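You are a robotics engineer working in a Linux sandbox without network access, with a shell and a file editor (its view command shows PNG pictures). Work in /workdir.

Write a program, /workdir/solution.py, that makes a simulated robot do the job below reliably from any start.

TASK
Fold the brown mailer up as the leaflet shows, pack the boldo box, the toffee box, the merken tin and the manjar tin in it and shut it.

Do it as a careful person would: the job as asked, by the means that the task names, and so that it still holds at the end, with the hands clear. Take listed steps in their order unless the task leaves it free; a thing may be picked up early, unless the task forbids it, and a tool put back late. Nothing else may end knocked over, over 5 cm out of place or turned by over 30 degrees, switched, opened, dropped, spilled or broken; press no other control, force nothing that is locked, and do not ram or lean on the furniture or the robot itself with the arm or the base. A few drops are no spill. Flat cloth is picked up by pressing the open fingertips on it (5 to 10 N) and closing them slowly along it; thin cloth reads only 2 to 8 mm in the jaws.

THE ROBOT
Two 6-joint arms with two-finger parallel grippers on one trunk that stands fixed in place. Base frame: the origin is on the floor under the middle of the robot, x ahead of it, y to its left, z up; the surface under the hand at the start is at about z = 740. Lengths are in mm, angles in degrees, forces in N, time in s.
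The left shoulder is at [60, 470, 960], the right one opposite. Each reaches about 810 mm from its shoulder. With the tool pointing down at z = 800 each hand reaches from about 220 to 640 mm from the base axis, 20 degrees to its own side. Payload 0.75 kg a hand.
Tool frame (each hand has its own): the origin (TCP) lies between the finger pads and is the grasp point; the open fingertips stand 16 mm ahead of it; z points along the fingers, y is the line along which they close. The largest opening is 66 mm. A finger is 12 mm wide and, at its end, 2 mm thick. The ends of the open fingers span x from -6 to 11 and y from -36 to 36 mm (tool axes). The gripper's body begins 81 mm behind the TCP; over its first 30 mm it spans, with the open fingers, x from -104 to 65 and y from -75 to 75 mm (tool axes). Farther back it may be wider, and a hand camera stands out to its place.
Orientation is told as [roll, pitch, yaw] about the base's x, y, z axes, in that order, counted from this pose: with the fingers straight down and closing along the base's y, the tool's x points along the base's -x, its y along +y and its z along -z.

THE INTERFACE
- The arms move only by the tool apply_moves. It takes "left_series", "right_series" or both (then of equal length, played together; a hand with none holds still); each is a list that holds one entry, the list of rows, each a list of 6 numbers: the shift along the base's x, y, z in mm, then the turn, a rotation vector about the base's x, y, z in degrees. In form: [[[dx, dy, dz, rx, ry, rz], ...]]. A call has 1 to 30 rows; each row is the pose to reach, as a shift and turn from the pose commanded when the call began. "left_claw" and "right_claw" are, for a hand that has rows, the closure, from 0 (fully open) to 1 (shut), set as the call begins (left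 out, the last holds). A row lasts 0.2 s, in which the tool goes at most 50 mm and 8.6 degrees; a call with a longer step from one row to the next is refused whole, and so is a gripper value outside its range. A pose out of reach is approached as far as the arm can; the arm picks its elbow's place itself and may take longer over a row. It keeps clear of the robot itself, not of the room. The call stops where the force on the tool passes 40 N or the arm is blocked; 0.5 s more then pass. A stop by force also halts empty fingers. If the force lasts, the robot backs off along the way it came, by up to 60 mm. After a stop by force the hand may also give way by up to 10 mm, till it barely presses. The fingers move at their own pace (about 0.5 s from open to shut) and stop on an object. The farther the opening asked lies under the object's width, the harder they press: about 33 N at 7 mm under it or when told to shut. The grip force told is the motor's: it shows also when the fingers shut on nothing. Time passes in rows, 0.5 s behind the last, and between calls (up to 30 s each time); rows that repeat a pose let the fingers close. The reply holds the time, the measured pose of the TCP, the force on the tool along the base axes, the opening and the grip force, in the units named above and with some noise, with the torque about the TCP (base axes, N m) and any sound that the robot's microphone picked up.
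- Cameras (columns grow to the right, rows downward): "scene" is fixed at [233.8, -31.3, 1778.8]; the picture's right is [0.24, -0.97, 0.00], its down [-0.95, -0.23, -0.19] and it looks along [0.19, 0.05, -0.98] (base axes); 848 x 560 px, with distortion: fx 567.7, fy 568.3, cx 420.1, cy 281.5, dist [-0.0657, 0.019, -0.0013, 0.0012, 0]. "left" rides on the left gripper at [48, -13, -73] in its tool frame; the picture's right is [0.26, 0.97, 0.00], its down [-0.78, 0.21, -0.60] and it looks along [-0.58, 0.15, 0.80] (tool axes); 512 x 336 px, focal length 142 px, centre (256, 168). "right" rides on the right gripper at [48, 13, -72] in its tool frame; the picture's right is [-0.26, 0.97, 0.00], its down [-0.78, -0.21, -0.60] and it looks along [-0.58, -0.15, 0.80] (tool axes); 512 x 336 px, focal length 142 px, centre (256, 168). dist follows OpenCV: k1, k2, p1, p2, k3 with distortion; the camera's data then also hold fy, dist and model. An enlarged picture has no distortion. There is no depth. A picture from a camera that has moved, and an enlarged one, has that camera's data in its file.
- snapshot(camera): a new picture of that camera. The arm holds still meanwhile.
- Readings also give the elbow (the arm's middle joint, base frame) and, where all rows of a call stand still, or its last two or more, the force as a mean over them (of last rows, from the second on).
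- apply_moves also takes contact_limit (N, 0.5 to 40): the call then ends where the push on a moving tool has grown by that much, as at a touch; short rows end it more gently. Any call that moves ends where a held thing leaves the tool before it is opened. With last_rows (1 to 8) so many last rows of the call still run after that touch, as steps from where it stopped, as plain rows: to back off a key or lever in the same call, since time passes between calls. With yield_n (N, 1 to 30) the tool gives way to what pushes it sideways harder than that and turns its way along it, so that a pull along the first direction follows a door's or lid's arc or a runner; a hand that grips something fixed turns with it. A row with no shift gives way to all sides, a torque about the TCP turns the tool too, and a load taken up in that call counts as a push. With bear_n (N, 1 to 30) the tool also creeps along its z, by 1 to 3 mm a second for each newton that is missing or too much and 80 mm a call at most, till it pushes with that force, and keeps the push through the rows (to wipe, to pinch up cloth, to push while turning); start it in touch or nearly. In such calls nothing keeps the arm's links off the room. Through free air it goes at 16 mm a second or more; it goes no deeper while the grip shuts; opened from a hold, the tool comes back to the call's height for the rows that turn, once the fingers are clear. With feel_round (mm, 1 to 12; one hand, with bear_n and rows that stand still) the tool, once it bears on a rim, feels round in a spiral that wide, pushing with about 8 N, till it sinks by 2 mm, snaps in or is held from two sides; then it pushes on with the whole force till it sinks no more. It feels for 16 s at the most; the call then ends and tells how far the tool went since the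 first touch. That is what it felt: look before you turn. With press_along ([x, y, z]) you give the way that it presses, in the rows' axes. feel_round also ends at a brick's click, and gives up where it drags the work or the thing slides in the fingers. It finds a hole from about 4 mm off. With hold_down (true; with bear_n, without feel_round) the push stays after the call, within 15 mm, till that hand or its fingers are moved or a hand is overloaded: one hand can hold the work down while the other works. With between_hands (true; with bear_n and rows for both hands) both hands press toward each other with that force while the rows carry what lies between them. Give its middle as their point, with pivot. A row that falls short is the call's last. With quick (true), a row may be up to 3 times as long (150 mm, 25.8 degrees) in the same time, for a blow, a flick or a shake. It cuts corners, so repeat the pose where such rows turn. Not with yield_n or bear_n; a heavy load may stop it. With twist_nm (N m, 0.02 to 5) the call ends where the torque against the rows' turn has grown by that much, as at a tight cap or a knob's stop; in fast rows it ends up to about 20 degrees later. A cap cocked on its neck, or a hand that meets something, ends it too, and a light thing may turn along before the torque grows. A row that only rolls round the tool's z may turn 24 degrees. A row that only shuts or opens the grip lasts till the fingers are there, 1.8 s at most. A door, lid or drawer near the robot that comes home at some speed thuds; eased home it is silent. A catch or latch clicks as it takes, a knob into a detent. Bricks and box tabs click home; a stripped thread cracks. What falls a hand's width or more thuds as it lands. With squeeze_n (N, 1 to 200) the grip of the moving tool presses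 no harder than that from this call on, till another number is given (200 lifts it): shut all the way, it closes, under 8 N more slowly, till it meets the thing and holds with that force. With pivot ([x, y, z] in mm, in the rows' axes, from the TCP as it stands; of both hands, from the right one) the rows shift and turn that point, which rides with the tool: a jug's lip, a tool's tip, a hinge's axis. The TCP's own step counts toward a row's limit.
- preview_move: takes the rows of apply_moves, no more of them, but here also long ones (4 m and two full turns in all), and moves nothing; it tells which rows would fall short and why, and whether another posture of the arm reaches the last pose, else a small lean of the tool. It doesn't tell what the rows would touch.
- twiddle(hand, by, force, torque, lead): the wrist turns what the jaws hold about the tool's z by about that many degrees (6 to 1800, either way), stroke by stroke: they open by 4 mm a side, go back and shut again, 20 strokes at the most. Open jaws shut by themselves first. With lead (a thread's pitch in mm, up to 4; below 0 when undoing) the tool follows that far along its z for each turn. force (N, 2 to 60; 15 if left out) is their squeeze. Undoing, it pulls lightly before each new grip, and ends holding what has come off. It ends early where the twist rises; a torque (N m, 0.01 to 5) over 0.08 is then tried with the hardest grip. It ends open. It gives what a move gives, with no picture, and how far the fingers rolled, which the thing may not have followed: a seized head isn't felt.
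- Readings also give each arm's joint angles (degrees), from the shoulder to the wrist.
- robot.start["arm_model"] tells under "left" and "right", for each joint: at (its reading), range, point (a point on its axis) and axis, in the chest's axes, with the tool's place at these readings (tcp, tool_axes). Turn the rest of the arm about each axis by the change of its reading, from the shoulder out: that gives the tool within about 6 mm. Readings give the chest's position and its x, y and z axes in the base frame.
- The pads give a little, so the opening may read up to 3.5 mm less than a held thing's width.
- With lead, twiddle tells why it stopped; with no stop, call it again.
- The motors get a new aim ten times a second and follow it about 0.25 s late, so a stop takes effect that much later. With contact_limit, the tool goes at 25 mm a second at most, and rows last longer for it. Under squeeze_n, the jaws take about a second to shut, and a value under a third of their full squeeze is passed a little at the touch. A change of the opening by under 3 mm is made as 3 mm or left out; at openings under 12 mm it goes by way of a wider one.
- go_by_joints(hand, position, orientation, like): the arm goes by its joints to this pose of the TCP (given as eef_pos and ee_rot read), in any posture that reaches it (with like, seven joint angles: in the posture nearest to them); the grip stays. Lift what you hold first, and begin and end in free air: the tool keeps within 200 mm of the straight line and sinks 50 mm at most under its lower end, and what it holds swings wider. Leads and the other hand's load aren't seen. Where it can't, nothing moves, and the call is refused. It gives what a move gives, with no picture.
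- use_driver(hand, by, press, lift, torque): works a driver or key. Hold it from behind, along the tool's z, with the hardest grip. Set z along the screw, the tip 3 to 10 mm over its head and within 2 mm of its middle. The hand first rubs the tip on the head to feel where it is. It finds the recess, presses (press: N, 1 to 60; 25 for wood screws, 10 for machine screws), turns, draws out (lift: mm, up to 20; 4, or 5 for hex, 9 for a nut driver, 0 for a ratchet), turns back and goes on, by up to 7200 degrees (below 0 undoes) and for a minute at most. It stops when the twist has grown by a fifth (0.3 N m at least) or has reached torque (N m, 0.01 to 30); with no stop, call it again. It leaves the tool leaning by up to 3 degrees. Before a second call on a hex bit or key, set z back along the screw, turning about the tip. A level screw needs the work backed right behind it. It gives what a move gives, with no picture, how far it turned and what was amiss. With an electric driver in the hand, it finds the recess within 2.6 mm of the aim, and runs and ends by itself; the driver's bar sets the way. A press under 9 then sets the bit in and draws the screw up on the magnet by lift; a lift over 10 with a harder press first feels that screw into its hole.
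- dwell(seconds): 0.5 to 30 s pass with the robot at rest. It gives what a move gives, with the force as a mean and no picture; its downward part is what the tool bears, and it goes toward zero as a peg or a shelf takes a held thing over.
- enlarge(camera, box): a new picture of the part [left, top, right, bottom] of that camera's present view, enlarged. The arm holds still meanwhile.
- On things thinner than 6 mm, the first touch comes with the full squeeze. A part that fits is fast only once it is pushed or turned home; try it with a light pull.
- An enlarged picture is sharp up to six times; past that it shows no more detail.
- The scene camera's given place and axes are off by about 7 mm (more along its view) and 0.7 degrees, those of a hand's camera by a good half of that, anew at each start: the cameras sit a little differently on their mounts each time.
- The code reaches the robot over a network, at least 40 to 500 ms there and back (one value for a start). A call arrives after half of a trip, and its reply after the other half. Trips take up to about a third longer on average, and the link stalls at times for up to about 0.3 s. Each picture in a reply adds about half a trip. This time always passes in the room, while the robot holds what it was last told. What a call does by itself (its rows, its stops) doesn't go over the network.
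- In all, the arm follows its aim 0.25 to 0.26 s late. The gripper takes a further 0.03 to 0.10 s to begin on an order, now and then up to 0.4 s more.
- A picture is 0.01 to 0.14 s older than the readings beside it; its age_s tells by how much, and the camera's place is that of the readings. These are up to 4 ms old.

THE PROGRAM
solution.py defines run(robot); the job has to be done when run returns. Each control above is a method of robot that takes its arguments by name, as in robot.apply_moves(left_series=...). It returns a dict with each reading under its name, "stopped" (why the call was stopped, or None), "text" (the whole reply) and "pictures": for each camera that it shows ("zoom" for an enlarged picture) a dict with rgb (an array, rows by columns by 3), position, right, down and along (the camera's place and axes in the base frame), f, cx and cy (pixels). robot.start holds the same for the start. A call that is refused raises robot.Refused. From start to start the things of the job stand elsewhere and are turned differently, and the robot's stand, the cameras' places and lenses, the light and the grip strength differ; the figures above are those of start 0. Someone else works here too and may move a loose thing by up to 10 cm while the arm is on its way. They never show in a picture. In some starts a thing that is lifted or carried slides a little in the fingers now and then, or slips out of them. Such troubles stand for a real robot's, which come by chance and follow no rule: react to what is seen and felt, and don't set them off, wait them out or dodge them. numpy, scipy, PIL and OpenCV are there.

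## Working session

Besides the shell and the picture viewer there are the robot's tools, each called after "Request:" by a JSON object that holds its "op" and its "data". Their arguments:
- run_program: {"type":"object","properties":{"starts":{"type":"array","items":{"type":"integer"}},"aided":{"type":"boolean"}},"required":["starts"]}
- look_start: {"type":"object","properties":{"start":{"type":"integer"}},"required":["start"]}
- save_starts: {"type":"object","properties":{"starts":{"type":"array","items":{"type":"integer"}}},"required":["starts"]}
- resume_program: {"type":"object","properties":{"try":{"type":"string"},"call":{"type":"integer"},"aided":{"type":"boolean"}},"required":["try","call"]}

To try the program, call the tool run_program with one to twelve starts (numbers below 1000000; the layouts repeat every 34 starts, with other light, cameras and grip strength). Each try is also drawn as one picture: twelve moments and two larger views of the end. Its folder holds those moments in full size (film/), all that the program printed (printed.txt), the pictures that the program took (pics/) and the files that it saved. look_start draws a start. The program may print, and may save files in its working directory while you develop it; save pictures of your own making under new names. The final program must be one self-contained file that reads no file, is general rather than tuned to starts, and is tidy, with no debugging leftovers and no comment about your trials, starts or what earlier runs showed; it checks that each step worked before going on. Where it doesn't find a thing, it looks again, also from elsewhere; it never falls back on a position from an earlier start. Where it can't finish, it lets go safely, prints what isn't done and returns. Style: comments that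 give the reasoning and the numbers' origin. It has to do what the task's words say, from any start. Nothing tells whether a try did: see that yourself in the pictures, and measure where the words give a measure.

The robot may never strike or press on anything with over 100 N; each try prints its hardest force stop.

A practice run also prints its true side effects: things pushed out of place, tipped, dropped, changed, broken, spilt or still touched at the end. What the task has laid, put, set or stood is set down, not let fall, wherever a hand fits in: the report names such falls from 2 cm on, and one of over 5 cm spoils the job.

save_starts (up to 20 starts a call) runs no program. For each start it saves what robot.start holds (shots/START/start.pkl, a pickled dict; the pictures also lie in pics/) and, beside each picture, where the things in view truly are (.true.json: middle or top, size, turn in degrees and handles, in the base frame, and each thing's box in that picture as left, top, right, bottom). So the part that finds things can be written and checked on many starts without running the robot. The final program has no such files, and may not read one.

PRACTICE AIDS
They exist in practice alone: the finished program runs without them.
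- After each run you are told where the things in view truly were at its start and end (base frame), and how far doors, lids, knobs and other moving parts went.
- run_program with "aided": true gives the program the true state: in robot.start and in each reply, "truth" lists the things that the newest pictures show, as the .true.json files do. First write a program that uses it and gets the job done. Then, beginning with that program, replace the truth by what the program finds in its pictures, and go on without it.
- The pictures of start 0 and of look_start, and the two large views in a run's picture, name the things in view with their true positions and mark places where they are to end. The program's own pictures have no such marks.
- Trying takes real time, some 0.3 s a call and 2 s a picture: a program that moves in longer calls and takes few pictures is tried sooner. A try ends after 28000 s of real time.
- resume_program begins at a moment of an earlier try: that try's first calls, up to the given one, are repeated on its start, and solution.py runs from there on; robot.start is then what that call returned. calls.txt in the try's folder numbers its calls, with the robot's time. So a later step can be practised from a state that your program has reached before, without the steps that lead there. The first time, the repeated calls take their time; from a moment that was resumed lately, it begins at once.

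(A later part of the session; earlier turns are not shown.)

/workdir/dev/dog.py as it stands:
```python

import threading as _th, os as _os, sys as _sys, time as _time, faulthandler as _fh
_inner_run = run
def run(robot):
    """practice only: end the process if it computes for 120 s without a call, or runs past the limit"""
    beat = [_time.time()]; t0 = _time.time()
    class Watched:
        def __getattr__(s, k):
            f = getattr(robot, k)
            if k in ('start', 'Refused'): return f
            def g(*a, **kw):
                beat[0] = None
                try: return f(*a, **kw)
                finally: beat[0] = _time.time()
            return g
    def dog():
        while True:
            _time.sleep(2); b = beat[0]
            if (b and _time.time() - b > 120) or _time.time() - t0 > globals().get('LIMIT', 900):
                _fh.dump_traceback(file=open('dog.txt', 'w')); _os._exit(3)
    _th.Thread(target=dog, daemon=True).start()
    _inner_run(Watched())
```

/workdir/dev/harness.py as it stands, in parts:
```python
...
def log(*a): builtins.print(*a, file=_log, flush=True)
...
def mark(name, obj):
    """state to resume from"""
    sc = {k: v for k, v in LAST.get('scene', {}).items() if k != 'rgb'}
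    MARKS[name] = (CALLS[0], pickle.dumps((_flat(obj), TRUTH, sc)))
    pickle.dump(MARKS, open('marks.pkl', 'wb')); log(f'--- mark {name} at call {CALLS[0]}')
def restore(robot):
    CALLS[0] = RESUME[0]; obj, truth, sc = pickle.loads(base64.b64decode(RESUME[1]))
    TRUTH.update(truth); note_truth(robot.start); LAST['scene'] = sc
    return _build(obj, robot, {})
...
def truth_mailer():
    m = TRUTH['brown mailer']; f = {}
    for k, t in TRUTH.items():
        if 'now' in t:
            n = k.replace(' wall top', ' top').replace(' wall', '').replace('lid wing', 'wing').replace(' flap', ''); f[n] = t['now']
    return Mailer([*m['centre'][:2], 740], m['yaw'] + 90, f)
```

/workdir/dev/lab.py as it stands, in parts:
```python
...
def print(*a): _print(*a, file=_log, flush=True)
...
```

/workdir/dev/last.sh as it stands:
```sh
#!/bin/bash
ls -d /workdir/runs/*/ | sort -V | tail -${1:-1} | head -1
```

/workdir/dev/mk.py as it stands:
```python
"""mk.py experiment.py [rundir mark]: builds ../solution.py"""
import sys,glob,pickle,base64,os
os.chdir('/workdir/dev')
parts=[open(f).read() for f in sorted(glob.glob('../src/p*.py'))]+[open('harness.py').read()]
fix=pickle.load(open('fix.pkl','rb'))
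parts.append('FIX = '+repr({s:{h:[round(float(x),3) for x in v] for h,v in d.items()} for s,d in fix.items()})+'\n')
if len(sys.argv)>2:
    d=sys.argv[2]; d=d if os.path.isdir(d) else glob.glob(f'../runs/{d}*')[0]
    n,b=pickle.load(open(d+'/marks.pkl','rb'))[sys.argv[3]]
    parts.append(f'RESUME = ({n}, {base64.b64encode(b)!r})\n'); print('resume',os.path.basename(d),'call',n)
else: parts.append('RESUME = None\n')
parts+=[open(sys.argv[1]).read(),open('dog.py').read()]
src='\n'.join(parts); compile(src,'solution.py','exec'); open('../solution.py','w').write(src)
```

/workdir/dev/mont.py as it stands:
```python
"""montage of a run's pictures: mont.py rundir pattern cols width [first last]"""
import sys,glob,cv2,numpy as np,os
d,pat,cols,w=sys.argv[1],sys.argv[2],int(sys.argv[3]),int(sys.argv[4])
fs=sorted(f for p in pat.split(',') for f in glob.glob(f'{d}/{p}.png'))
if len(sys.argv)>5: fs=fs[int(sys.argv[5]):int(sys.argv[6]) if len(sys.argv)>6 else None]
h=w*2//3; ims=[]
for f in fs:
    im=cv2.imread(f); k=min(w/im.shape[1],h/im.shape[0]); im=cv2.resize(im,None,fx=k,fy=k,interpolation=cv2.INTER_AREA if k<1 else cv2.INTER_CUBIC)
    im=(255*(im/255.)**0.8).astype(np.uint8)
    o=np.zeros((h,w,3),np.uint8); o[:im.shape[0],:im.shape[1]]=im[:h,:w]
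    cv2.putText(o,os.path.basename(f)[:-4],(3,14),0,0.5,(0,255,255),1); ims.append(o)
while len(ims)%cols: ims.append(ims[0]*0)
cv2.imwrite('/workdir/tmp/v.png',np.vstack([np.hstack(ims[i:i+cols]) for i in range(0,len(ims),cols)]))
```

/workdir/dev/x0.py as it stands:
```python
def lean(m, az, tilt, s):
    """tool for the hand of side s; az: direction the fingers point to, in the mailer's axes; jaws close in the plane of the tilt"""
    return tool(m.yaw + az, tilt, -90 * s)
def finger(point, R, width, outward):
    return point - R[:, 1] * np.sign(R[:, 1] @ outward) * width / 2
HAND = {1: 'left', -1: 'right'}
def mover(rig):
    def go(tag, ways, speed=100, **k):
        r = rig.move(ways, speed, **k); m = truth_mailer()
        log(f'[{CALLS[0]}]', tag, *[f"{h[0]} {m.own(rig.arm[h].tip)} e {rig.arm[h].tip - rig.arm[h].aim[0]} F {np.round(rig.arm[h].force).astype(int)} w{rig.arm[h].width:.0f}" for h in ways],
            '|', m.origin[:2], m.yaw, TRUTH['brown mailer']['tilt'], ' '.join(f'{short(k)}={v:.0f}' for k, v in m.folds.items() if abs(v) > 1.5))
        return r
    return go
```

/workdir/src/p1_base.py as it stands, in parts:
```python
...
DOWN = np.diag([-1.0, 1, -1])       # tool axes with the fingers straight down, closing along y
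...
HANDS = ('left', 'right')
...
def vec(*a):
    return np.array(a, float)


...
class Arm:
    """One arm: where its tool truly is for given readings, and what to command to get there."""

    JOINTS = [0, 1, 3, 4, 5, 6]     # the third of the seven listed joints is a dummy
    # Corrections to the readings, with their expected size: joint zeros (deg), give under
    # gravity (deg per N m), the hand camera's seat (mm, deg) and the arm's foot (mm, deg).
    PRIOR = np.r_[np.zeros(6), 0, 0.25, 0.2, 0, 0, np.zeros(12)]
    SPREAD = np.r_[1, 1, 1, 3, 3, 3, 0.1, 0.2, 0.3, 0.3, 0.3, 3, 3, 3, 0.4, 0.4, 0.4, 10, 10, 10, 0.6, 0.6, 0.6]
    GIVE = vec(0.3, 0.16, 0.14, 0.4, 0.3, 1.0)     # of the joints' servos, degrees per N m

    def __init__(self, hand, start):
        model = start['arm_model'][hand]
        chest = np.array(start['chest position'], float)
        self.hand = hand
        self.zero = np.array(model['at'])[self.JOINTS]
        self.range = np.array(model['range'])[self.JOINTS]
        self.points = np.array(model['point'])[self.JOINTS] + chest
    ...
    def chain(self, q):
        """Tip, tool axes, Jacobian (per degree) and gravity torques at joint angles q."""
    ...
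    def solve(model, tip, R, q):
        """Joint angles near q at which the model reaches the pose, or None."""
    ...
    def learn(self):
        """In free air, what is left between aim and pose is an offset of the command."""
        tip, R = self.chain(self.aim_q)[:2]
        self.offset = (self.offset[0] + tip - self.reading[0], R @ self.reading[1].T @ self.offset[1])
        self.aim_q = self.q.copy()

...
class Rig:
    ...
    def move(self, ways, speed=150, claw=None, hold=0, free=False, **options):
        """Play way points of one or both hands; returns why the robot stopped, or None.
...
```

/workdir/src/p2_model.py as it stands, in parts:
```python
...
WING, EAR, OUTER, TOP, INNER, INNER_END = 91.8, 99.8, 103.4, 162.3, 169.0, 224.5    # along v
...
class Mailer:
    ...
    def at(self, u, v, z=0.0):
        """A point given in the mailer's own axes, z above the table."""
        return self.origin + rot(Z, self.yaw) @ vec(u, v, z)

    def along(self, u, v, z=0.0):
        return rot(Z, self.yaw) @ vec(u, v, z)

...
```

Request:
{"op": "resume_program", "data": {"try": "011_start20", "call": 2, "aided": true}}

```text
start 20: the program ran to its end; ended at 35 s after 24 calls; force stops 0; side effects: parcel is still touched; picture: runs/018_start20/film.png
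truly, at the start (base frame, mm): brown mailer middle [313.0, 2.0, 741.0], turned -90.0 degrees; boldo box middle [413.0, 261.0, 755.0], turned -174.0 degrees; brown mailer inside top [317.0, 2.0, 743.0], turned -90.0 degrees; toffee box middle [558.0, 157.0, 751.0], turned 59.0 degrees; merken tin middle [308.0, -301.0, 755.0], turned -153.0 degrees; manjar tin middle [527.0, -396.0, 755.0], turned -165.0 degrees; brown mailer left outer wall middle [312.0, 135.0, 741.0], turned to -0.0 degrees (shut 90.0, open 0.0); brown mailer left back ear middle [397.0, 128.0, 741.0], turned to 0.0 degrees (shut 90.0, open 0.0); brown mailer left wall top middle [312.0, 168.0, 741.0], turned to 0.0 degrees (shut 90.0, open 0.0); brown mailer left inner wall middle [311.0, 200.0, 741.0], turned to 0.0 degrees (shut 90.0, open 0.0); brown mailer left front ear middle [227.0, 127.0, 741.0], turned to -0.0 degrees (shut 90.0, open 0.0); brown mailer back wall middle [399.0, 3.0, 741.0], turned to -0.0 degrees (shut 90.0, open 0.0); brown mailer front wall middle [227.0, 2.0, 741.0], turned to 0.0 degrees (shut 90.0, open 0.0); brown mailer left lid wing middle [483.0, 117.0, 741.0], turned to 0.0 degrees (shut 90.0, open 0.0); brown mailer right inner wall middle [314.0, -196.0, 741.0], turned to 0.0 degrees (shut 90.0, open 0.0); brown mailer right wall top middle [314.0, -164.0, 741.0], turned to 0.0 degrees (shut 90.0, open 0.0)
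truly, at the end (base frame, mm): brown mailer middle [314.0, 4.0, 741.0], turned -88.0 degrees; boldo box middle [413.0, 261.0, 755.0], turned -174.0 degrees; brown mailer inside top [318.0, 4.0, 743.0], turned -88.0 degrees; toffee box middle [558.0, 157.0, 751.0], turned 59.0 degrees; merken tin middle [308.0, -301.0, 755.0], turned -153.0 degrees; manjar tin middle [527.0, -396.0, 755.0], turned -165.0 degrees; brown mailer right back ear middle [404.0, -118.0, 741.0], turned to 0.0 degrees (shut 90.0, open 0.0); brown mailer front wall middle [229.0, 1.0, 742.0], turned to 0.1 degrees (shut 90.0, open 0.0); brown mailer back wall middle [401.0, 7.0, 741.0], turned to -0.0 degrees (shut 90.0, open 0.0); brown mailer right wall top middle [320.0, -162.0, 742.0], turned to -0.0 degrees (shut 90.0, open 0.0); brown mailer right lid wing middle [490.0, -104.0, 742.0], turned to 0.0 degrees (shut 90.0, open 0.0); brown mailer right outer wall middle [319.0, -129.0, 741.0], turned to 0.0 degrees (shut 90.0, open 0.0); brown mailer right inner wall middle [322.0, -194.0, 742.0], turned to -0.0 degrees (shut 90.0, open 0.0); brown mailer left outer wall middle [310.0, 137.0, 742.0], turned to 0.1 degrees (shut 90.0, open 0.0); brown mailer left front ear middle [225.0, 125.0, 742.0], turned to 0.0 degrees (shut 90.0, open 0.0); brown mailer left back ear middle [395.0, 132.0, 742.0], turned to 0.0 degrees (shut 90.0, open 0.0)
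truly, parts that move: brown mailer left outer wall turns from 90 (shut) to 0 (open) degrees: -0 at the start, -0 to 0.1 on the way, 0.1 at the end; brown mailer left back ear turns from 90 (shut) to 0 (open) degrees: 0 at the start, 0 to 0 on the way, 0 at the end; brown mailer left wall top turns from 90 (shut) to 0 (open) degrees: 0 at the start, 0 to 0 on the way, 0 at the end; brown mailer left inner wall turns from 90 (shut) to 0 (open) degrees: 0 at the start, 0 to 0 on the way, 0 at the end; brown mailer left front ear turns from 90 (shut) to 0 (open) degrees: -0 at the start, -0 to -0 on the way, 0 at the end; brown mailer back wall turns from 90 (shut) to 0 (open) degrees: -0 at the start, -0 to -0 on the way, -0 at the end; brown mailer front wall turns from 90 (shut) to 0 (open) degrees: 0 at the start, 0 to 0.1 on the way, 0.1 at the end; brown mailer left lid wing turns from 90 (shut) to 0 (open) degrees: 0 at the start, 0 to 0 on the way, 0 at the end
```

```bash
cd /workdir; d=$(dev/last.sh); echo $d; cat $d/log.txt;  python3 dev/mont.py $d 'pics/0*_zoom' 2 600
```

```text
/workdir/runs/018_start20/
[3] above l [-13.6  -0.5  29.6] e [ 1.4 -0.5 -0.4] F [-3  6  5] w0 r [  79.1 -122.6   42.5] e [-2.9 -0.4 -0.9] F [-10 -10   3] w66 | [313.   2.] 0.0 0 
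[4] hold l [-15.7   2.3   3.6] e [-0.7  2.3 -1.4] F [-2  2 17] w0 | [313.   2.] 0.0 0 
[5] pre r [  79.9 -121.7   13.1] e [-2.1 -0.5 -0.3] F [-3 -2  4] w66 | [313.   2.] 0.0 0 
[6] touch r [  84.1 -121.8    3.4] e [ 2.1 -0.6 -0.3] F [5 4 7] w66 | [313.   2.] 0.0 0 
[7] push r [  85.2 -117.2    5.1] e [3.2 1.  1.4] F [-4 -6 -5] w66 | [313.   2.] 0.0 0 
[8] ear10 r [  85.  -117.5   10.3] e [ 3.   0.1 -2.4] F [-1 -3 -9] w66 | [313.   2.] 0.0 0 Rbear=6
[9] ear20 r [  82.1 -111.    20.1] e [ 0.1  4.5 -1.3] F [-1 -1 -8] w66 | [313.   2.] 0.0 0 
[10] ear30 r [  82.5 -108.2   27.3] e [ 0.5  3.6 -2.3] F [-1 -1 -8] w66 | [313.   2.] 0.0 0 
[11] ear40 r [  82.6 -104.1   34.3] e [ 0.6  2.7 -2.7] F [ 0  0 -8] w66 | [313.   2.] 0.0 0 
[12] off r [  84.1 -131.7   18.6] e [ 2.1  0.5 -0.9] F [12 12 -7] w66 | [313.   2.] 0.0 0 
--- mark ear at call 12
[13] pre r [ 104.1 -141.3   35.4] e [4.1 0.4 0.1] F [3 3 4] w66 | [313.   2.] 0.0 0 
[14] in r [ 102.4 -115.1   28. ] e [ 7.3 -7.8  1.7] F [-8 -9  9] w66 | [314.   4.] 2.0 0 
[15] in110 r [ 102.9 -100.7   27.9] e [ 7.3 -8.4  2.1] F [-8 -9  9] w66 | [314.   4.] 2.0 0 
[16] in104 r [102.9 -93.4  27.9] e [ 7.1 -7.1  2. ] F [-8 -9  8] w66 | [314.   4.] 2.0 0 
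[17] in100 r [102.  -88.7  27.6] e [ 6.1 -6.5  1.7] F [-8 -8  8] w66 | [314.   4.] 2.0 0 
[18] in95 r [102.8 -83.8  28. ] e [ 6.7 -6.5  2.2] F [-8 -9  9] w66 | [314.   4.] 2.0 0 
[19] in90 r [103.4 -78.4  27.9] e [ 7.1 -6.   2. ] F [-8 -9  8] w66 | [314.   4.] 2.0 0 
[21] wall10 r [ 96.5 -76.5  29.9] e [ 0.  -2.4 -1.1] F [ 11   8 -10] w66 | [314.   4.] 2.0 0 
[22] wall20 r [ 95.1 -76.   37.6] e [ 0.4 -1.9 -0.9] F [ 10   8 -10] w66 | [314.   4.] 2.0 0 
[23] wall35 r [ 89.3 -74.7  48.1] e [-0.5 -0.9 -0.8] F [10  7 -9] w66 | [314.   4.] 2.0 0 
[24] wall50 r [ 81.5 -74.6  56.6] e [-0.8 -1.  -0.9] F [12  7 -8] w66 | [314.   4.] 2.0 0 
[26] out r [  93.1 -152.1   48. ] e [-0.7 -0.1 -0.3] F [11  5 -8] w66 | [314.   4.] 2.0 0 
--- mark wall at call 26
```

```bash
cd /workdir/dev; cat > e5.py <<'EOF'
LIMIT = 700
@guarded
def run(robot):
    rig = restore(robot); go = mover(rig); data = []
    P = {'left': vec(330, 340, 740), 'right': vec(420, -230, 740)}
    rig.move({h: [(P[h] + 30 * Z, DOWN)] for h in HANDS}, 200, claw={h: 1 for h in HANDS}, free=True)
    rig.move({h: [(P[h] + Z, None), (P[h], None, -10 * Z)] for h in HANDS}, 60)
    for f in [(0, 0, -14), (0, 0, -18), (0, 0, -22)] + [(k * d[0], k * d[1], -22) for d in ((1, 0), (0, 1)) for k in (4, 8, 12, 16, 8, 0, -4, -8, -12, -16, -8, 0)]:
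        r = rig.move({h: [(None, None, vec(*f))] for h in HANDS}, hold=1)
        log(f, *[f"{h[0]} {a.tip - P[h]} F {a.force} T {np.array(LAST['r'][h + '_wrist_torque']) * 10} dq {(a.solve(a.chain, *a.command, a.q) - a.q) * 10}" for h, a in rig.arm.items()][1:])
        data.append({h: (a.solve(a.chain, *a.command, a.q) - a.q, a.force, a.chain(a.q)[2], a.tip) for h, a in rig.arm.items()})
        if r: break
    pickle.dump(data, open('data.pkl', 'wb'))
EOF
cat x0.py e5.py > _e.py; python3 mk.py _e.py 011 park
```

```text
resume 011_start20 call 2
```

Request:
{"op": "resume_program", "data": {"try": "011_start20", "call": 2}}

```text
start 20: the program ran to its end; ended at 39 s after 29 calls; force stops 0; side effects: none; picture: runs/019_start20/film.png
truly, at the start (base frame, mm): brown mailer middle [313.0, 2.0, 741.0], turned -90.0 degrees; boldo box middle [413.0, 261.0, 755.0], turned -174.0 degrees; brown mailer inside top [317.0, 2.0, 743.0], turned -90.0 degrees; toffee box middle [558.0, 157.0, 751.0], turned 59.0 degrees; merken tin middle [308.0, -301.0, 755.0], turned -153.0 degrees; manjar tin middle [527.0, -396.0, 755.0], turned -165.0 degrees; brown mailer left outer wall middle [312.0, 135.0, 741.0], turned to -0.0 degrees (shut 90.0, open 0.0); brown mailer left back ear middle [397.0, 128.0, 741.0], turned to 0.0 degrees (shut 90.0, open 0.0); brown mailer left wall top middle [312.0, 168.0, 741.0], turned to 0.0 degrees (shut 90.0, open 0.0); brown mailer left inner wall middle [311.0, 200.0, 741.0], turned to 0.0 degrees (shut 90.0, open 0.0); brown mailer left front ear middle [227.0, 127.0, 741.0], turned to -0.0 degrees (shut 90.0, open 0.0); brown mailer back wall middle [399.0, 3.0, 741.0], turned to -0.0 degrees (shut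 90.0, open 0.0); brown mailer front wall middle [227.0, 2.0, 741.0], turned to 0.0 degrees (shut 90.0, open 0.0); brown mailer left lid wing middle [483.0, 117.0, 741.0], turned to 0.0 degrees (shut 90.0, open 0.0); brown mailer right inner wall middle [314.0, -196.0, 741.0], turned to 0.0 degrees (shut 90.0, open 0.0); brown mailer right wall top middle [314.0, -164.0, 741.0], turned to 0.0 degrees (shut 90.0, open 0.0)
truly, at the end (base frame, mm): brown mailer middle [313.0, 2.0, 741.0], turned -90.0 degrees; boldo box middle [413.0, 261.0, 755.0], turned -174.0 degrees; brown mailer inside top [317.0, 2.0, 743.0], turned -90.0 degrees; toffee box middle [558.0, 157.0, 751.0], turned 59.0 degrees; merken tin middle [308.0, -301.0, 755.0], turned -153.0 degrees; manjar tin middle [527.0, -396.0, 755.0], turned -165.0 degrees; brown mailer right back ear middle [398.0, -122.0, 741.0], turned to 0.0 degrees (shut 90.0, open 0.0); brown mailer right inner wall middle [314.0, -196.0, 741.0], turned to 0.0 degrees (shut 90.0, open 0.0); brown mailer right wall top middle [314.0, -164.0, 741.0], turned to 0.0 degrees (shut 90.0, open 0.0); brown mailer right lid wing middle [485.0, -110.0, 741.0], turned to 0.0 degrees (shut 90.0, open 0.0); brown mailer left inner wall middle [311.0, 200.0, 741.0], turned to 0.0 degrees (shut 90.0, open 0.0); brown mailer right outer wall middle [313.0, -131.0, 741.0], turned to -0.0 degrees (shut 90.0, open 0.0); brown mailer left wall top middle [312.0, 168.0, 741.0], turned to 0.0 degrees (shut 90.0, open 0.0); brown mailer left outer wall middle [312.0, 135.0, 741.0], turned to -0.0 degrees (shut 90.0, open 0.0); brown mailer right front ear middle [229.0, -123.0, 741.0], turned to -0.0 degrees (shut 90.0, open 0.0); brown mailer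 left back ear middle [397.0, 128.0, 741.0], turned to 0.0 degrees (shut 90.0, open 0.0)
truly, parts that move: brown mailer left outer wall turns from 90 (shut) to 0 (open) degrees: -0 at the start, -0 to -0 on the way, -0 at the end; brown mailer left back ear turns from 90 (shut) to 0 (open) degrees: 0 at the start, 0 to 0 on the way, 0 at the end; brown mailer left wall top turns from 90 (shut) to 0 (open) degrees: 0 at the start, 0 to 0 on the way, 0 at the end; brown mailer left inner wall turns from 90 (shut) to 0 (open) degrees: 0 at the start, 0 to 0 on the way, 0 at the end; brown mailer left front ear turns from 90 (shut) to 0 (open) degrees: -0 at the start, -0 to -0 on the way, -0 at the end; brown mailer back wall turns from 90 (shut) to 0 (open) degrees: -0 at the start, -0 to -0 on the way, -0 at the end; brown mailer front wall turns from 90 (shut) to 0 (open) degrees: 0 at the start, 0 to 0 on the way, 0 at the end; brown mailer left lid wing turns from 90 (shut) to 0 (open) degrees: 0 at the start, 0 to 0 on the way, 0 at the end
```

```bash
cd /workdir; d=$(dev/last.sh); echo $d; cat $d/log.txt
```

```text
/workdir/runs/019_start20/
(0, 0, -14) r [-0.5  0.4 -0.3] F [-6.4 -4.7 16.3] T [ 1.  -3.7  0.9] dq [ 2.3 22.2 -9.8 -1.9  7.7  1.6]
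(0, 0, -18) r [-0.3  0.4 -0.4] F [ 1.5  0.3 21.3] T [-2.9  2.3  1.3] dq [ 2.9 24.9 -8.8 -3.1  8.4  3. ]
(0, 0, -22) r [-0.3  0.4 -0.4] F [-1.7 -1.5 22.5] T [-0.1  0.2  0.4] dq [ 2.5 27.4 -7.2 -1.9  7.6  1.7]
(4, 0, -22) r [1.4 0.  0.3] F [-10.6  -7.8   3.6] T [ 2.1 -2.2 -0.6] dq [ -1.2   9.6 -14.5  -1.6   2.9   1.4]
(8, 0, -22) r [ 4.5 -1.9  0.5] F [-8.  -5.4  2.7] T [-0.9  1.8 -0.2] dq [ -0.3   8.5 -16.3  -1.1   4.2   0.9]
(12, 0, -22) r [ 7.4 -2.6  0.6] F [-7.  -3.7  2. ] T [-2.2  2.3  0.2] dq [ -0.2   7.1 -17.7  -3.1   6.4   5.5]
(16, 0, -22) r [11.3 -2.7  1.9] F [-8.6 -4.3  2.2] T [ 0.2  1.3 -0.4] dq [ -1.7   5.9 -16.    0.3   5.6  -0.5]
(8, 0, -22) r [ 9.6 -2.7 -0.1] F [ 0.7 -0.9 13.8] T [ 0.7 -2.5  1.1] dq [ 6.5 21.5 -3.   2.  12.1  3.1]
(0, 0, -22) r [ 9.5 -2.7 -0.1] F [10.1  2.6 14.4] T [-0.3 -1.7  1.8] dq [12.8 23.9  1.2  2.8 16.1  4. ]
(-4, 0, -22) r [ 9.4 -2.7  0. ] F [ 9.9  3.1 14.4] T [ 2.5 -3.4 -0.2] dq [15.6 25.4  2.9  4.2 18.4  2.8]
(-8, 0, -22) r [ 9.4 -2.8  0. ] F [16.3  4.  15.9] T [ 1.4 -2.  -0.1] dq [18.5 26.7  4.6  5.6 20.8 -1.3]
(-12, 0, -22) r [ 9.1 -2.8  0. ] F [16.4  2.5 16.3] T [ 1.7 -3.6 -0.3] dq [21.4 27.9  6.7  6.2 22.2 -1.8]
(-16, 0, -22) r [ 8.8 -2.8 -0.1] F [24.2  7.3 16.8] T [-0.6 -1.8  1.2] dq [23.6 29.1  8.5  8.8 24.  -3.3]
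(-8, 0, -22) r [ 4.8 -2.5 -0. ] F [ 4.2 -1.3  4.7] T [ 1.8 -4.  -0.3] dq [13.3 11.5 -5.9  0.2  9.6  1.8]
(0, 0, -22) r [ 2.2  0.9 -0. ] F [-3.6 -2.9  3.9] T [ 1.2 -2.8 -0.4] dq [ 1.6  9.1 -9.9 -1.4  4.7  3. ]
(0, 4, -22) r [ 2.3  1.2 -0. ] F [ 2.8 -0.7  4.3] T [-1.9  0.9  0.4] dq [  7.4   8.1 -10.8   5.1   3.1   1.3]
(0, 8, -22) r [-3.5  9.7 -0.2] F [-5.1 -3.2  3. ] T [-1.6  0.8  0.2] dq [  1.6   7.1 -12.1  -3.    2.1   3.4]
(0, 12, -22) r [-3.7 12.5 -0. ] F [-3.1 -2.3  2.2] T [-2.2  2.6  0.6] dq [  3.3   6.4 -13.1  -2.9   3.7   4.4]
(0, 16, -22) r [-6.  16.8  0.3] F [-6.3 -5.2  1.9] T [-1.6  1.3  1. ] dq [  1.6   5.5 -13.2  -1.9   2.1   1.3]
(0, 8, -22) r [-5.5 16.4 -0.4] F [ 3.5  6.3 17.1] T [-0.7  3.2 -0.4] dq [-8.8 22.5 -2.6 -7.5 11.2  0.1]
(0, 0, -22) r [-5.5 16.3 -0.4] F [ 3.3  8.2 15.5] T [0.5 0.1 0.1] dq [-17.5  23.8   0.5 -10.5  13.   -1. ]
(0, -4, -22) r [-5.6 16.2 -0.4] F [ 3.8 11.2 16.1] T [ 2.7  0.2 -0.9] dq [-22.1  24.5   2.  -11.4  13.6  -1.7]
(0, -8, -22) r [-5.6 16.2 -0.4] F [ 0.7 10.8 17.8] T [ 3.6 -2.9 -0.5] dq [-26.4  25.2   3.4 -13.6  14.9  -1.2]
(0, -12, -22) r [-5.6 16.2 -0.4] F [ 8.  16.1 16.3] T [ 0.3  2.  -0.4] dq [-30.6  26.    4.7 -15.7  16.1  -1.7]
(0, -16, -22) r [-5.5 16.  -0.4] F [ 3.2 15.6 17.9] T [ 1.  -0.9  0.9] dq [-35.   27.1   5.3 -17.1  18.4   4.2]
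(0, -8, -22) r [-3.5  9.6 -0.2] F [-3.7  3.1  4.2] T [ 2.6 -3.1  0.1] dq [-16.6   9.4  -5.2  -7.9   4.7   2.7]
(0, 0, -22) r [-3.3  9.3 -0.2] F [2.5 4.  5.7] T [-1.6  3.3 -0.5] dq [-7.6  7.9 -7.9 -3.6  2.1  2.2]
```

```bash
cd /workdir; python3 - <<'EOF'
import pickle,numpy as np
np.set_printoptions(precision=2,suppress=True)
D=pickle.load(open('runs/019_start20/data.pkl','rb'))
for h in ('left','right'):
    dq=np.array([d[h][0] for d in D]);F=np.array([d[h][1] for d in D]);J=D[0][h][2];tip=np.array([d[h][3] for d in D])
    tau=-F@np.degrees(J[:3])/1000
    segs=[[0,1,2],[8,9,10,11,12],[20,21,22,23,24]]
    a=np.vstack([dq[s]-dq[s].mean(0) for s in segs]);b=np.vstack([tau[s]-tau[s].mean(0) for s in segs])
    print(h,(a*a).sum(0)/(a*b).sum(0),[np.ptp(tip[s],axis=0) for s in segs])
    print('all',np.array([1/np.polyfit(dq[:,j],tau[:,j],1)[0] for j in range(5)]))
EOF
```

```text
left [    0.88     0.17     0.18     7.96     0.7  -1406.58] [array([0.1 , 0.01, 0.1 ]), array([1.86, 0.33, 0.32]), array([ 2.38, 10.08,  0.41])]
all [0.79 0.21 0.16 1.44 0.36]
right [    0.65     0.13     0.12     0.86     0.31 -1475.67] [array([0.2 , 0.03, 0.11]), array([0.71, 0.11, 0.1 ]), array([0.09, 0.26, 0.01])]
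all [0.77 0.2  0.16 0.95 0.38]
```

```bash
cd /workdir/dev; sed -i 's/GIVE = vec(0.3, 0.16, 0.14, 0.4, 0.3, 1.0)/GIVE = vec(0.7, 0.16, 0.14, 0.85, 0.35, 2.0)/' ../src/p1_base.py
cat > e4.py <<'EOF'
LIMIT = 700
@guarded
def run(robot):
    rig = restore(robot); go = mover(rig); m = truth_mailer()
    for h in HANDS: rig.arm[h].learn()
    s = -1; W, H = HAND[s], HAND[-s]; out = m.along(0, s)
    def pad(u, v, z, tilt, fv=0., fz=0., az=0):
        R = lean(m, -90 * s + az, tilt, s); return (finger(m.at(u, s * v, z), R, 66, out), R, m.along(0, s * fv, fz))
    go('above', {H: [(m.at(-15, 0, 30), lean(m, 90 * s, 45, -s))], W: [pad(82, 155, 40, 3)]}, 200, claw={H: 1}, free=True)
    go('hold', {H: [(m.at(-15, 0, 5), None), (None, None, -20 * Z)]}, 60)
    go('pre', {W: [pad(82, 153, 10, 3)]}, free=True)
    go('touch', {W: [pad(82, 153, 0, 3), pad(82, 153, 0, 3, 0, -3)]}, 40)
    go('near', {W: [pad(82, 151, 0, 3, -2, -3)]}, 40)
    go('push', {W: [pad(82, 151, 0, 3, -8, -3)]}, 40)
    def arc(th, f=8):
        c, n = np.cos(np.radians(th)), np.sin(np.radians(th)); return pad(82, EAR + 51.2 * c + n, 1.4 + 51.2 * n - c, 3, -f * c, -f * n)
    for th in (4, 8, 12, 16, 20, 25, 30, 40): go(f'ear{th}', {W: [arc(th)]}, 40)
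    go('off', {W: [arc(35), arc(30), arc(25, 3), arc(20, 0), pad(82, 165, 16, 6)]}, 40)
    mark('ear', rig)
EOF
cat x0.py e4.py > _e.py; python3 mk.py _e.py 011 park
```

```text
resume 011_start20 call 2
```

Request:
{"op": "resume_program", "data": {"try": "011_start20", "call": 2, "aided": true}}

```text
start 20: the program ran to its end; ended at 23 s after 15 calls; force stops 0; side effects: parcel is still touched; picture: runs/020_start20/film.png
truly, at the start (base frame, mm): brown mailer middle [313.0, 2.0, 741.0], turned -90.0 degrees; boldo box middle [413.0, 261.0, 755.0], turned -174.0 degrees; brown mailer inside top [317.0, 2.0, 743.0], turned -90.0 degrees; toffee box middle [558.0, 157.0, 751.0], turned 59.0 degrees; merken tin middle [308.0, -301.0, 755.0], turned -153.0 degrees; manjar tin middle [527.0, -396.0, 755.0], turned -165.0 degrees; brown mailer left outer wall middle [312.0, 135.0, 741.0], turned to -0.0 degrees (shut 90.0, open 0.0); brown mailer left back ear middle [397.0, 128.0, 741.0], turned to 0.0 degrees (shut 90.0, open 0.0); brown mailer left wall top middle [312.0, 168.0, 741.0], turned to 0.0 degrees (shut 90.0, open 0.0); brown mailer left inner wall middle [311.0, 200.0, 741.0], turned to 0.0 degrees (shut 90.0, open 0.0); brown mailer left front ear middle [227.0, 127.0, 741.0], turned to -0.0 degrees (shut 90.0, open 0.0); brown mailer back wall middle [399.0, 3.0, 741.0], turned to -0.0 degrees (shut 90.0, open 0.0); brown mailer front wall middle [227.0, 2.0, 741.0], turned to 0.0 degrees (shut 90.0, open 0.0); brown mailer left lid wing middle [483.0, 117.0, 741.0], turned to 0.0 degrees (shut 90.0, open 0.0); brown mailer right inner wall middle [314.0, -196.0, 741.0], turned to 0.0 degrees (shut 90.0, open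 0.0); brown mailer right wall top middle [314.0, -164.0, 741.0], turned to 0.0 degrees (shut 90.0, open 0.0)
truly, at the end (base frame, mm): brown mailer middle [313.0, 3.0, 741.0], turned -89.0 degrees; boldo box middle [413.0, 261.0, 755.0], turned -174.0 degrees; brown mailer inside top [317.0, 3.0, 743.0], turned -89.0 degrees; toffee box middle [558.0, 157.0, 751.0], turned 59.0 degrees; merken tin middle [308.0, -301.0, 755.0], turned -153.0 degrees; manjar tin middle [527.0, -396.0, 755.0], turned -165.0 degrees; brown mailer right back ear middle [399.0, -121.0, 747.0], turned to 12.5 degrees (shut 90.0, open 0.0); brown mailer front wall middle [227.0, 2.0, 741.0], turned to 0.0 degrees (shut 90.0, open 0.0); brown mailer right outer wall middle [314.0, -130.0, 741.0], turned to 0.0 degrees (shut 90.0, open 0.0); brown mailer right wall top middle [315.0, -163.0, 742.0], turned to -0.0 degrees (shut 90.0, open 0.0); brown mailer right lid wing middle [485.0, -109.0, 742.0], turned to 0.0 degrees (shut 90.0, open 0.0); brown mailer back wall middle [399.0, 4.0, 741.0], turned to 0.0 degrees (shut 90.0, open 0.0); brown mailer right inner wall middle [315.0, -195.0, 742.0], turned to -0.0 degrees (shut 90.0, open 0.0); brown mailer left outer wall middle [312.0, 136.0, 741.0], turned to 0.0 degrees (shut 90.0, open 0.0); brown mailer left front ear middle [227.0, 127.0, 742.0], turned to 0.0 degrees (shut 90.0, open 0.0); brown mailer left back ear middle [396.0, 128.0, 741.0], turned to 0.0 degrees (shut 90.0, open 0.0)
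truly, parts that move: brown mailer left outer wall turns from 90 (shut) to 0 (open) degrees: -0 at the start, -0 to -0 on the way, 0 at the end; brown mailer left back ear turns from 90 (shut) to 0 (open) degrees: 0 at the start, 0 to 0 on the way, 0 at the end; brown mailer left wall top turns from 90 (shut) to 0 (open) degrees: 0 at the start, 0 to 0 on the way, 0 at the end; brown mailer left inner wall turns from 90 (shut) to 0 (open) degrees: 0 at the start, 0 to 0 on the way, 0 at the end; brown mailer left front ear turns from 90 (shut) to 0 (open) degrees: -0 at the start, -0 to -0 on the way, 0 at the end; brown mailer back wall turns from 90 (shut) to 0 (open) degrees: -0 at the start, -0 to -0 on the way, 0 at the end; brown mailer front wall turns from 90 (shut) to 0 (open) degrees: 0 at the start, 0 to 0 on the way, 0 at the end; brown mailer left lid wing turns from 90 (shut) to 0 (open) degrees: 0 at the start, 0 to 0 on the way, 0 at the end
```

```bash
cd /workdir; d=$(dev/last.sh); echo $d; cat $d/log.txt
```

```text
/workdir/runs/020_start20/
[3] above l [-15.    0.6  29.2] e [-0.   0.6 -0.8] F [-5  7  5] w0 r [  78.2 -123.3   40.4] e [-3.8 -1.3 -1.3] F [-10 -10   2] w66 | [313.   2.] 0.0 0 
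[4] hold l [-15.    0.7   3.5] e [-0.   0.7 -1.5] F [ 2 -2 18] w0 | [313.   2.] 0.0 0 
[5] pre r [  82.9 -119.6   12.8] e [0.9 0.5 1.1] F [-8 -9  4] w66 | [313.   2.] 0.0 0 
[6] touch r [  81.4 -119.8    1.4] e [-0.6  0.2 -0.3] F [5 6 9] w66 | [313.   2.] 0.0 0 
[7] near r [  81.8 -119.7    1.3] e [-0.2 -1.6 -0.4] F [-10 -14   8] w66 | [313.   2.] 0.0 0 
[8] push r [  80.1 -118.3    2.4] e [0.2 1.1 0.7] F [ -6 -13  -2] w66 | [313.   2.] 1.0 0 
[9] ear4 r [  80.2 -119.     3.2] e [ 0.3  1.5 -2.5] F [-1 -8 -7] w66 | [313.   3.] 1.0 0 
[10] ear8 r [  80.2 -118.9    5.8] e [ 0.2  1.2 -3.5] F [ 1 -6 -8] w66 | [313.   3.] 1.0 0 Rbear=4
[11] ear12 r [  80.2 -118.6    8.9] e [ 0.2  0.9 -3.9] F [ 2 -5 -8] w66 | [313.   3.] 1.0 0 Rbear=8
[12] ear16 r [  80.  -118.2   12.5] e [ 0.   0.5 -3.8] F [ 2 -5 -8] w66 | [313.   3.] 1.0 0 Rbear=12
[13] ear20 r [  79.9 -117.5   16.7] e [-0.1  0.2 -3. ] F [ 2 -5 -8] w66 | [313.   3.] 1.0 0 Rbear=16
[14] ear25 r [  79.8 -116.4   19.7] e [-0.2 -0.3 -4.1] F [ 0 -5 -8] w66 | [313.   3.] 1.0 0 Rbear=20
[15] ear30 r [  79.6 -114.4   24.6] e [-0.4 -0.3 -3.3] F [ 1 -5 -7] w66 | [313.   3.] 1.0 0 Rbear=26
[16] ear40 r [  79.9 -111.2   30.5] e [-0.2 -2.1 -4.8] F [ 0 -6 -6] w66 | [313.   3.] 1.0 0 Rbear=33
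[17] off r [  80.5 -134.4   17.8] e [ 0.8  0.2 -1.6] F [11 10 -8] w66 | [313.   3.] 1.0 0 Rbear=12
--- mark ear at call 17
```

```bash
cd /workdir; ls; ls dev src
```

```text
dev
pics
runs
shots
solution.py
src
start0
tmp
dev:
_e.py
an1.py
an2.py
an3.py
an4.py
an5.py
an6.py
cal_off.py
dog.py
e1.py
e2.py
e3.py
e4.py
e5.py
fix.pkl
fric.pkl
harness.py
ikpart.py
kin.py
lab.py
last.sh
mk.py
mont.py
plan.py
truevsread.pkl
vis0.py
x0.py

src:
p1_base.py
p2_model.py
```

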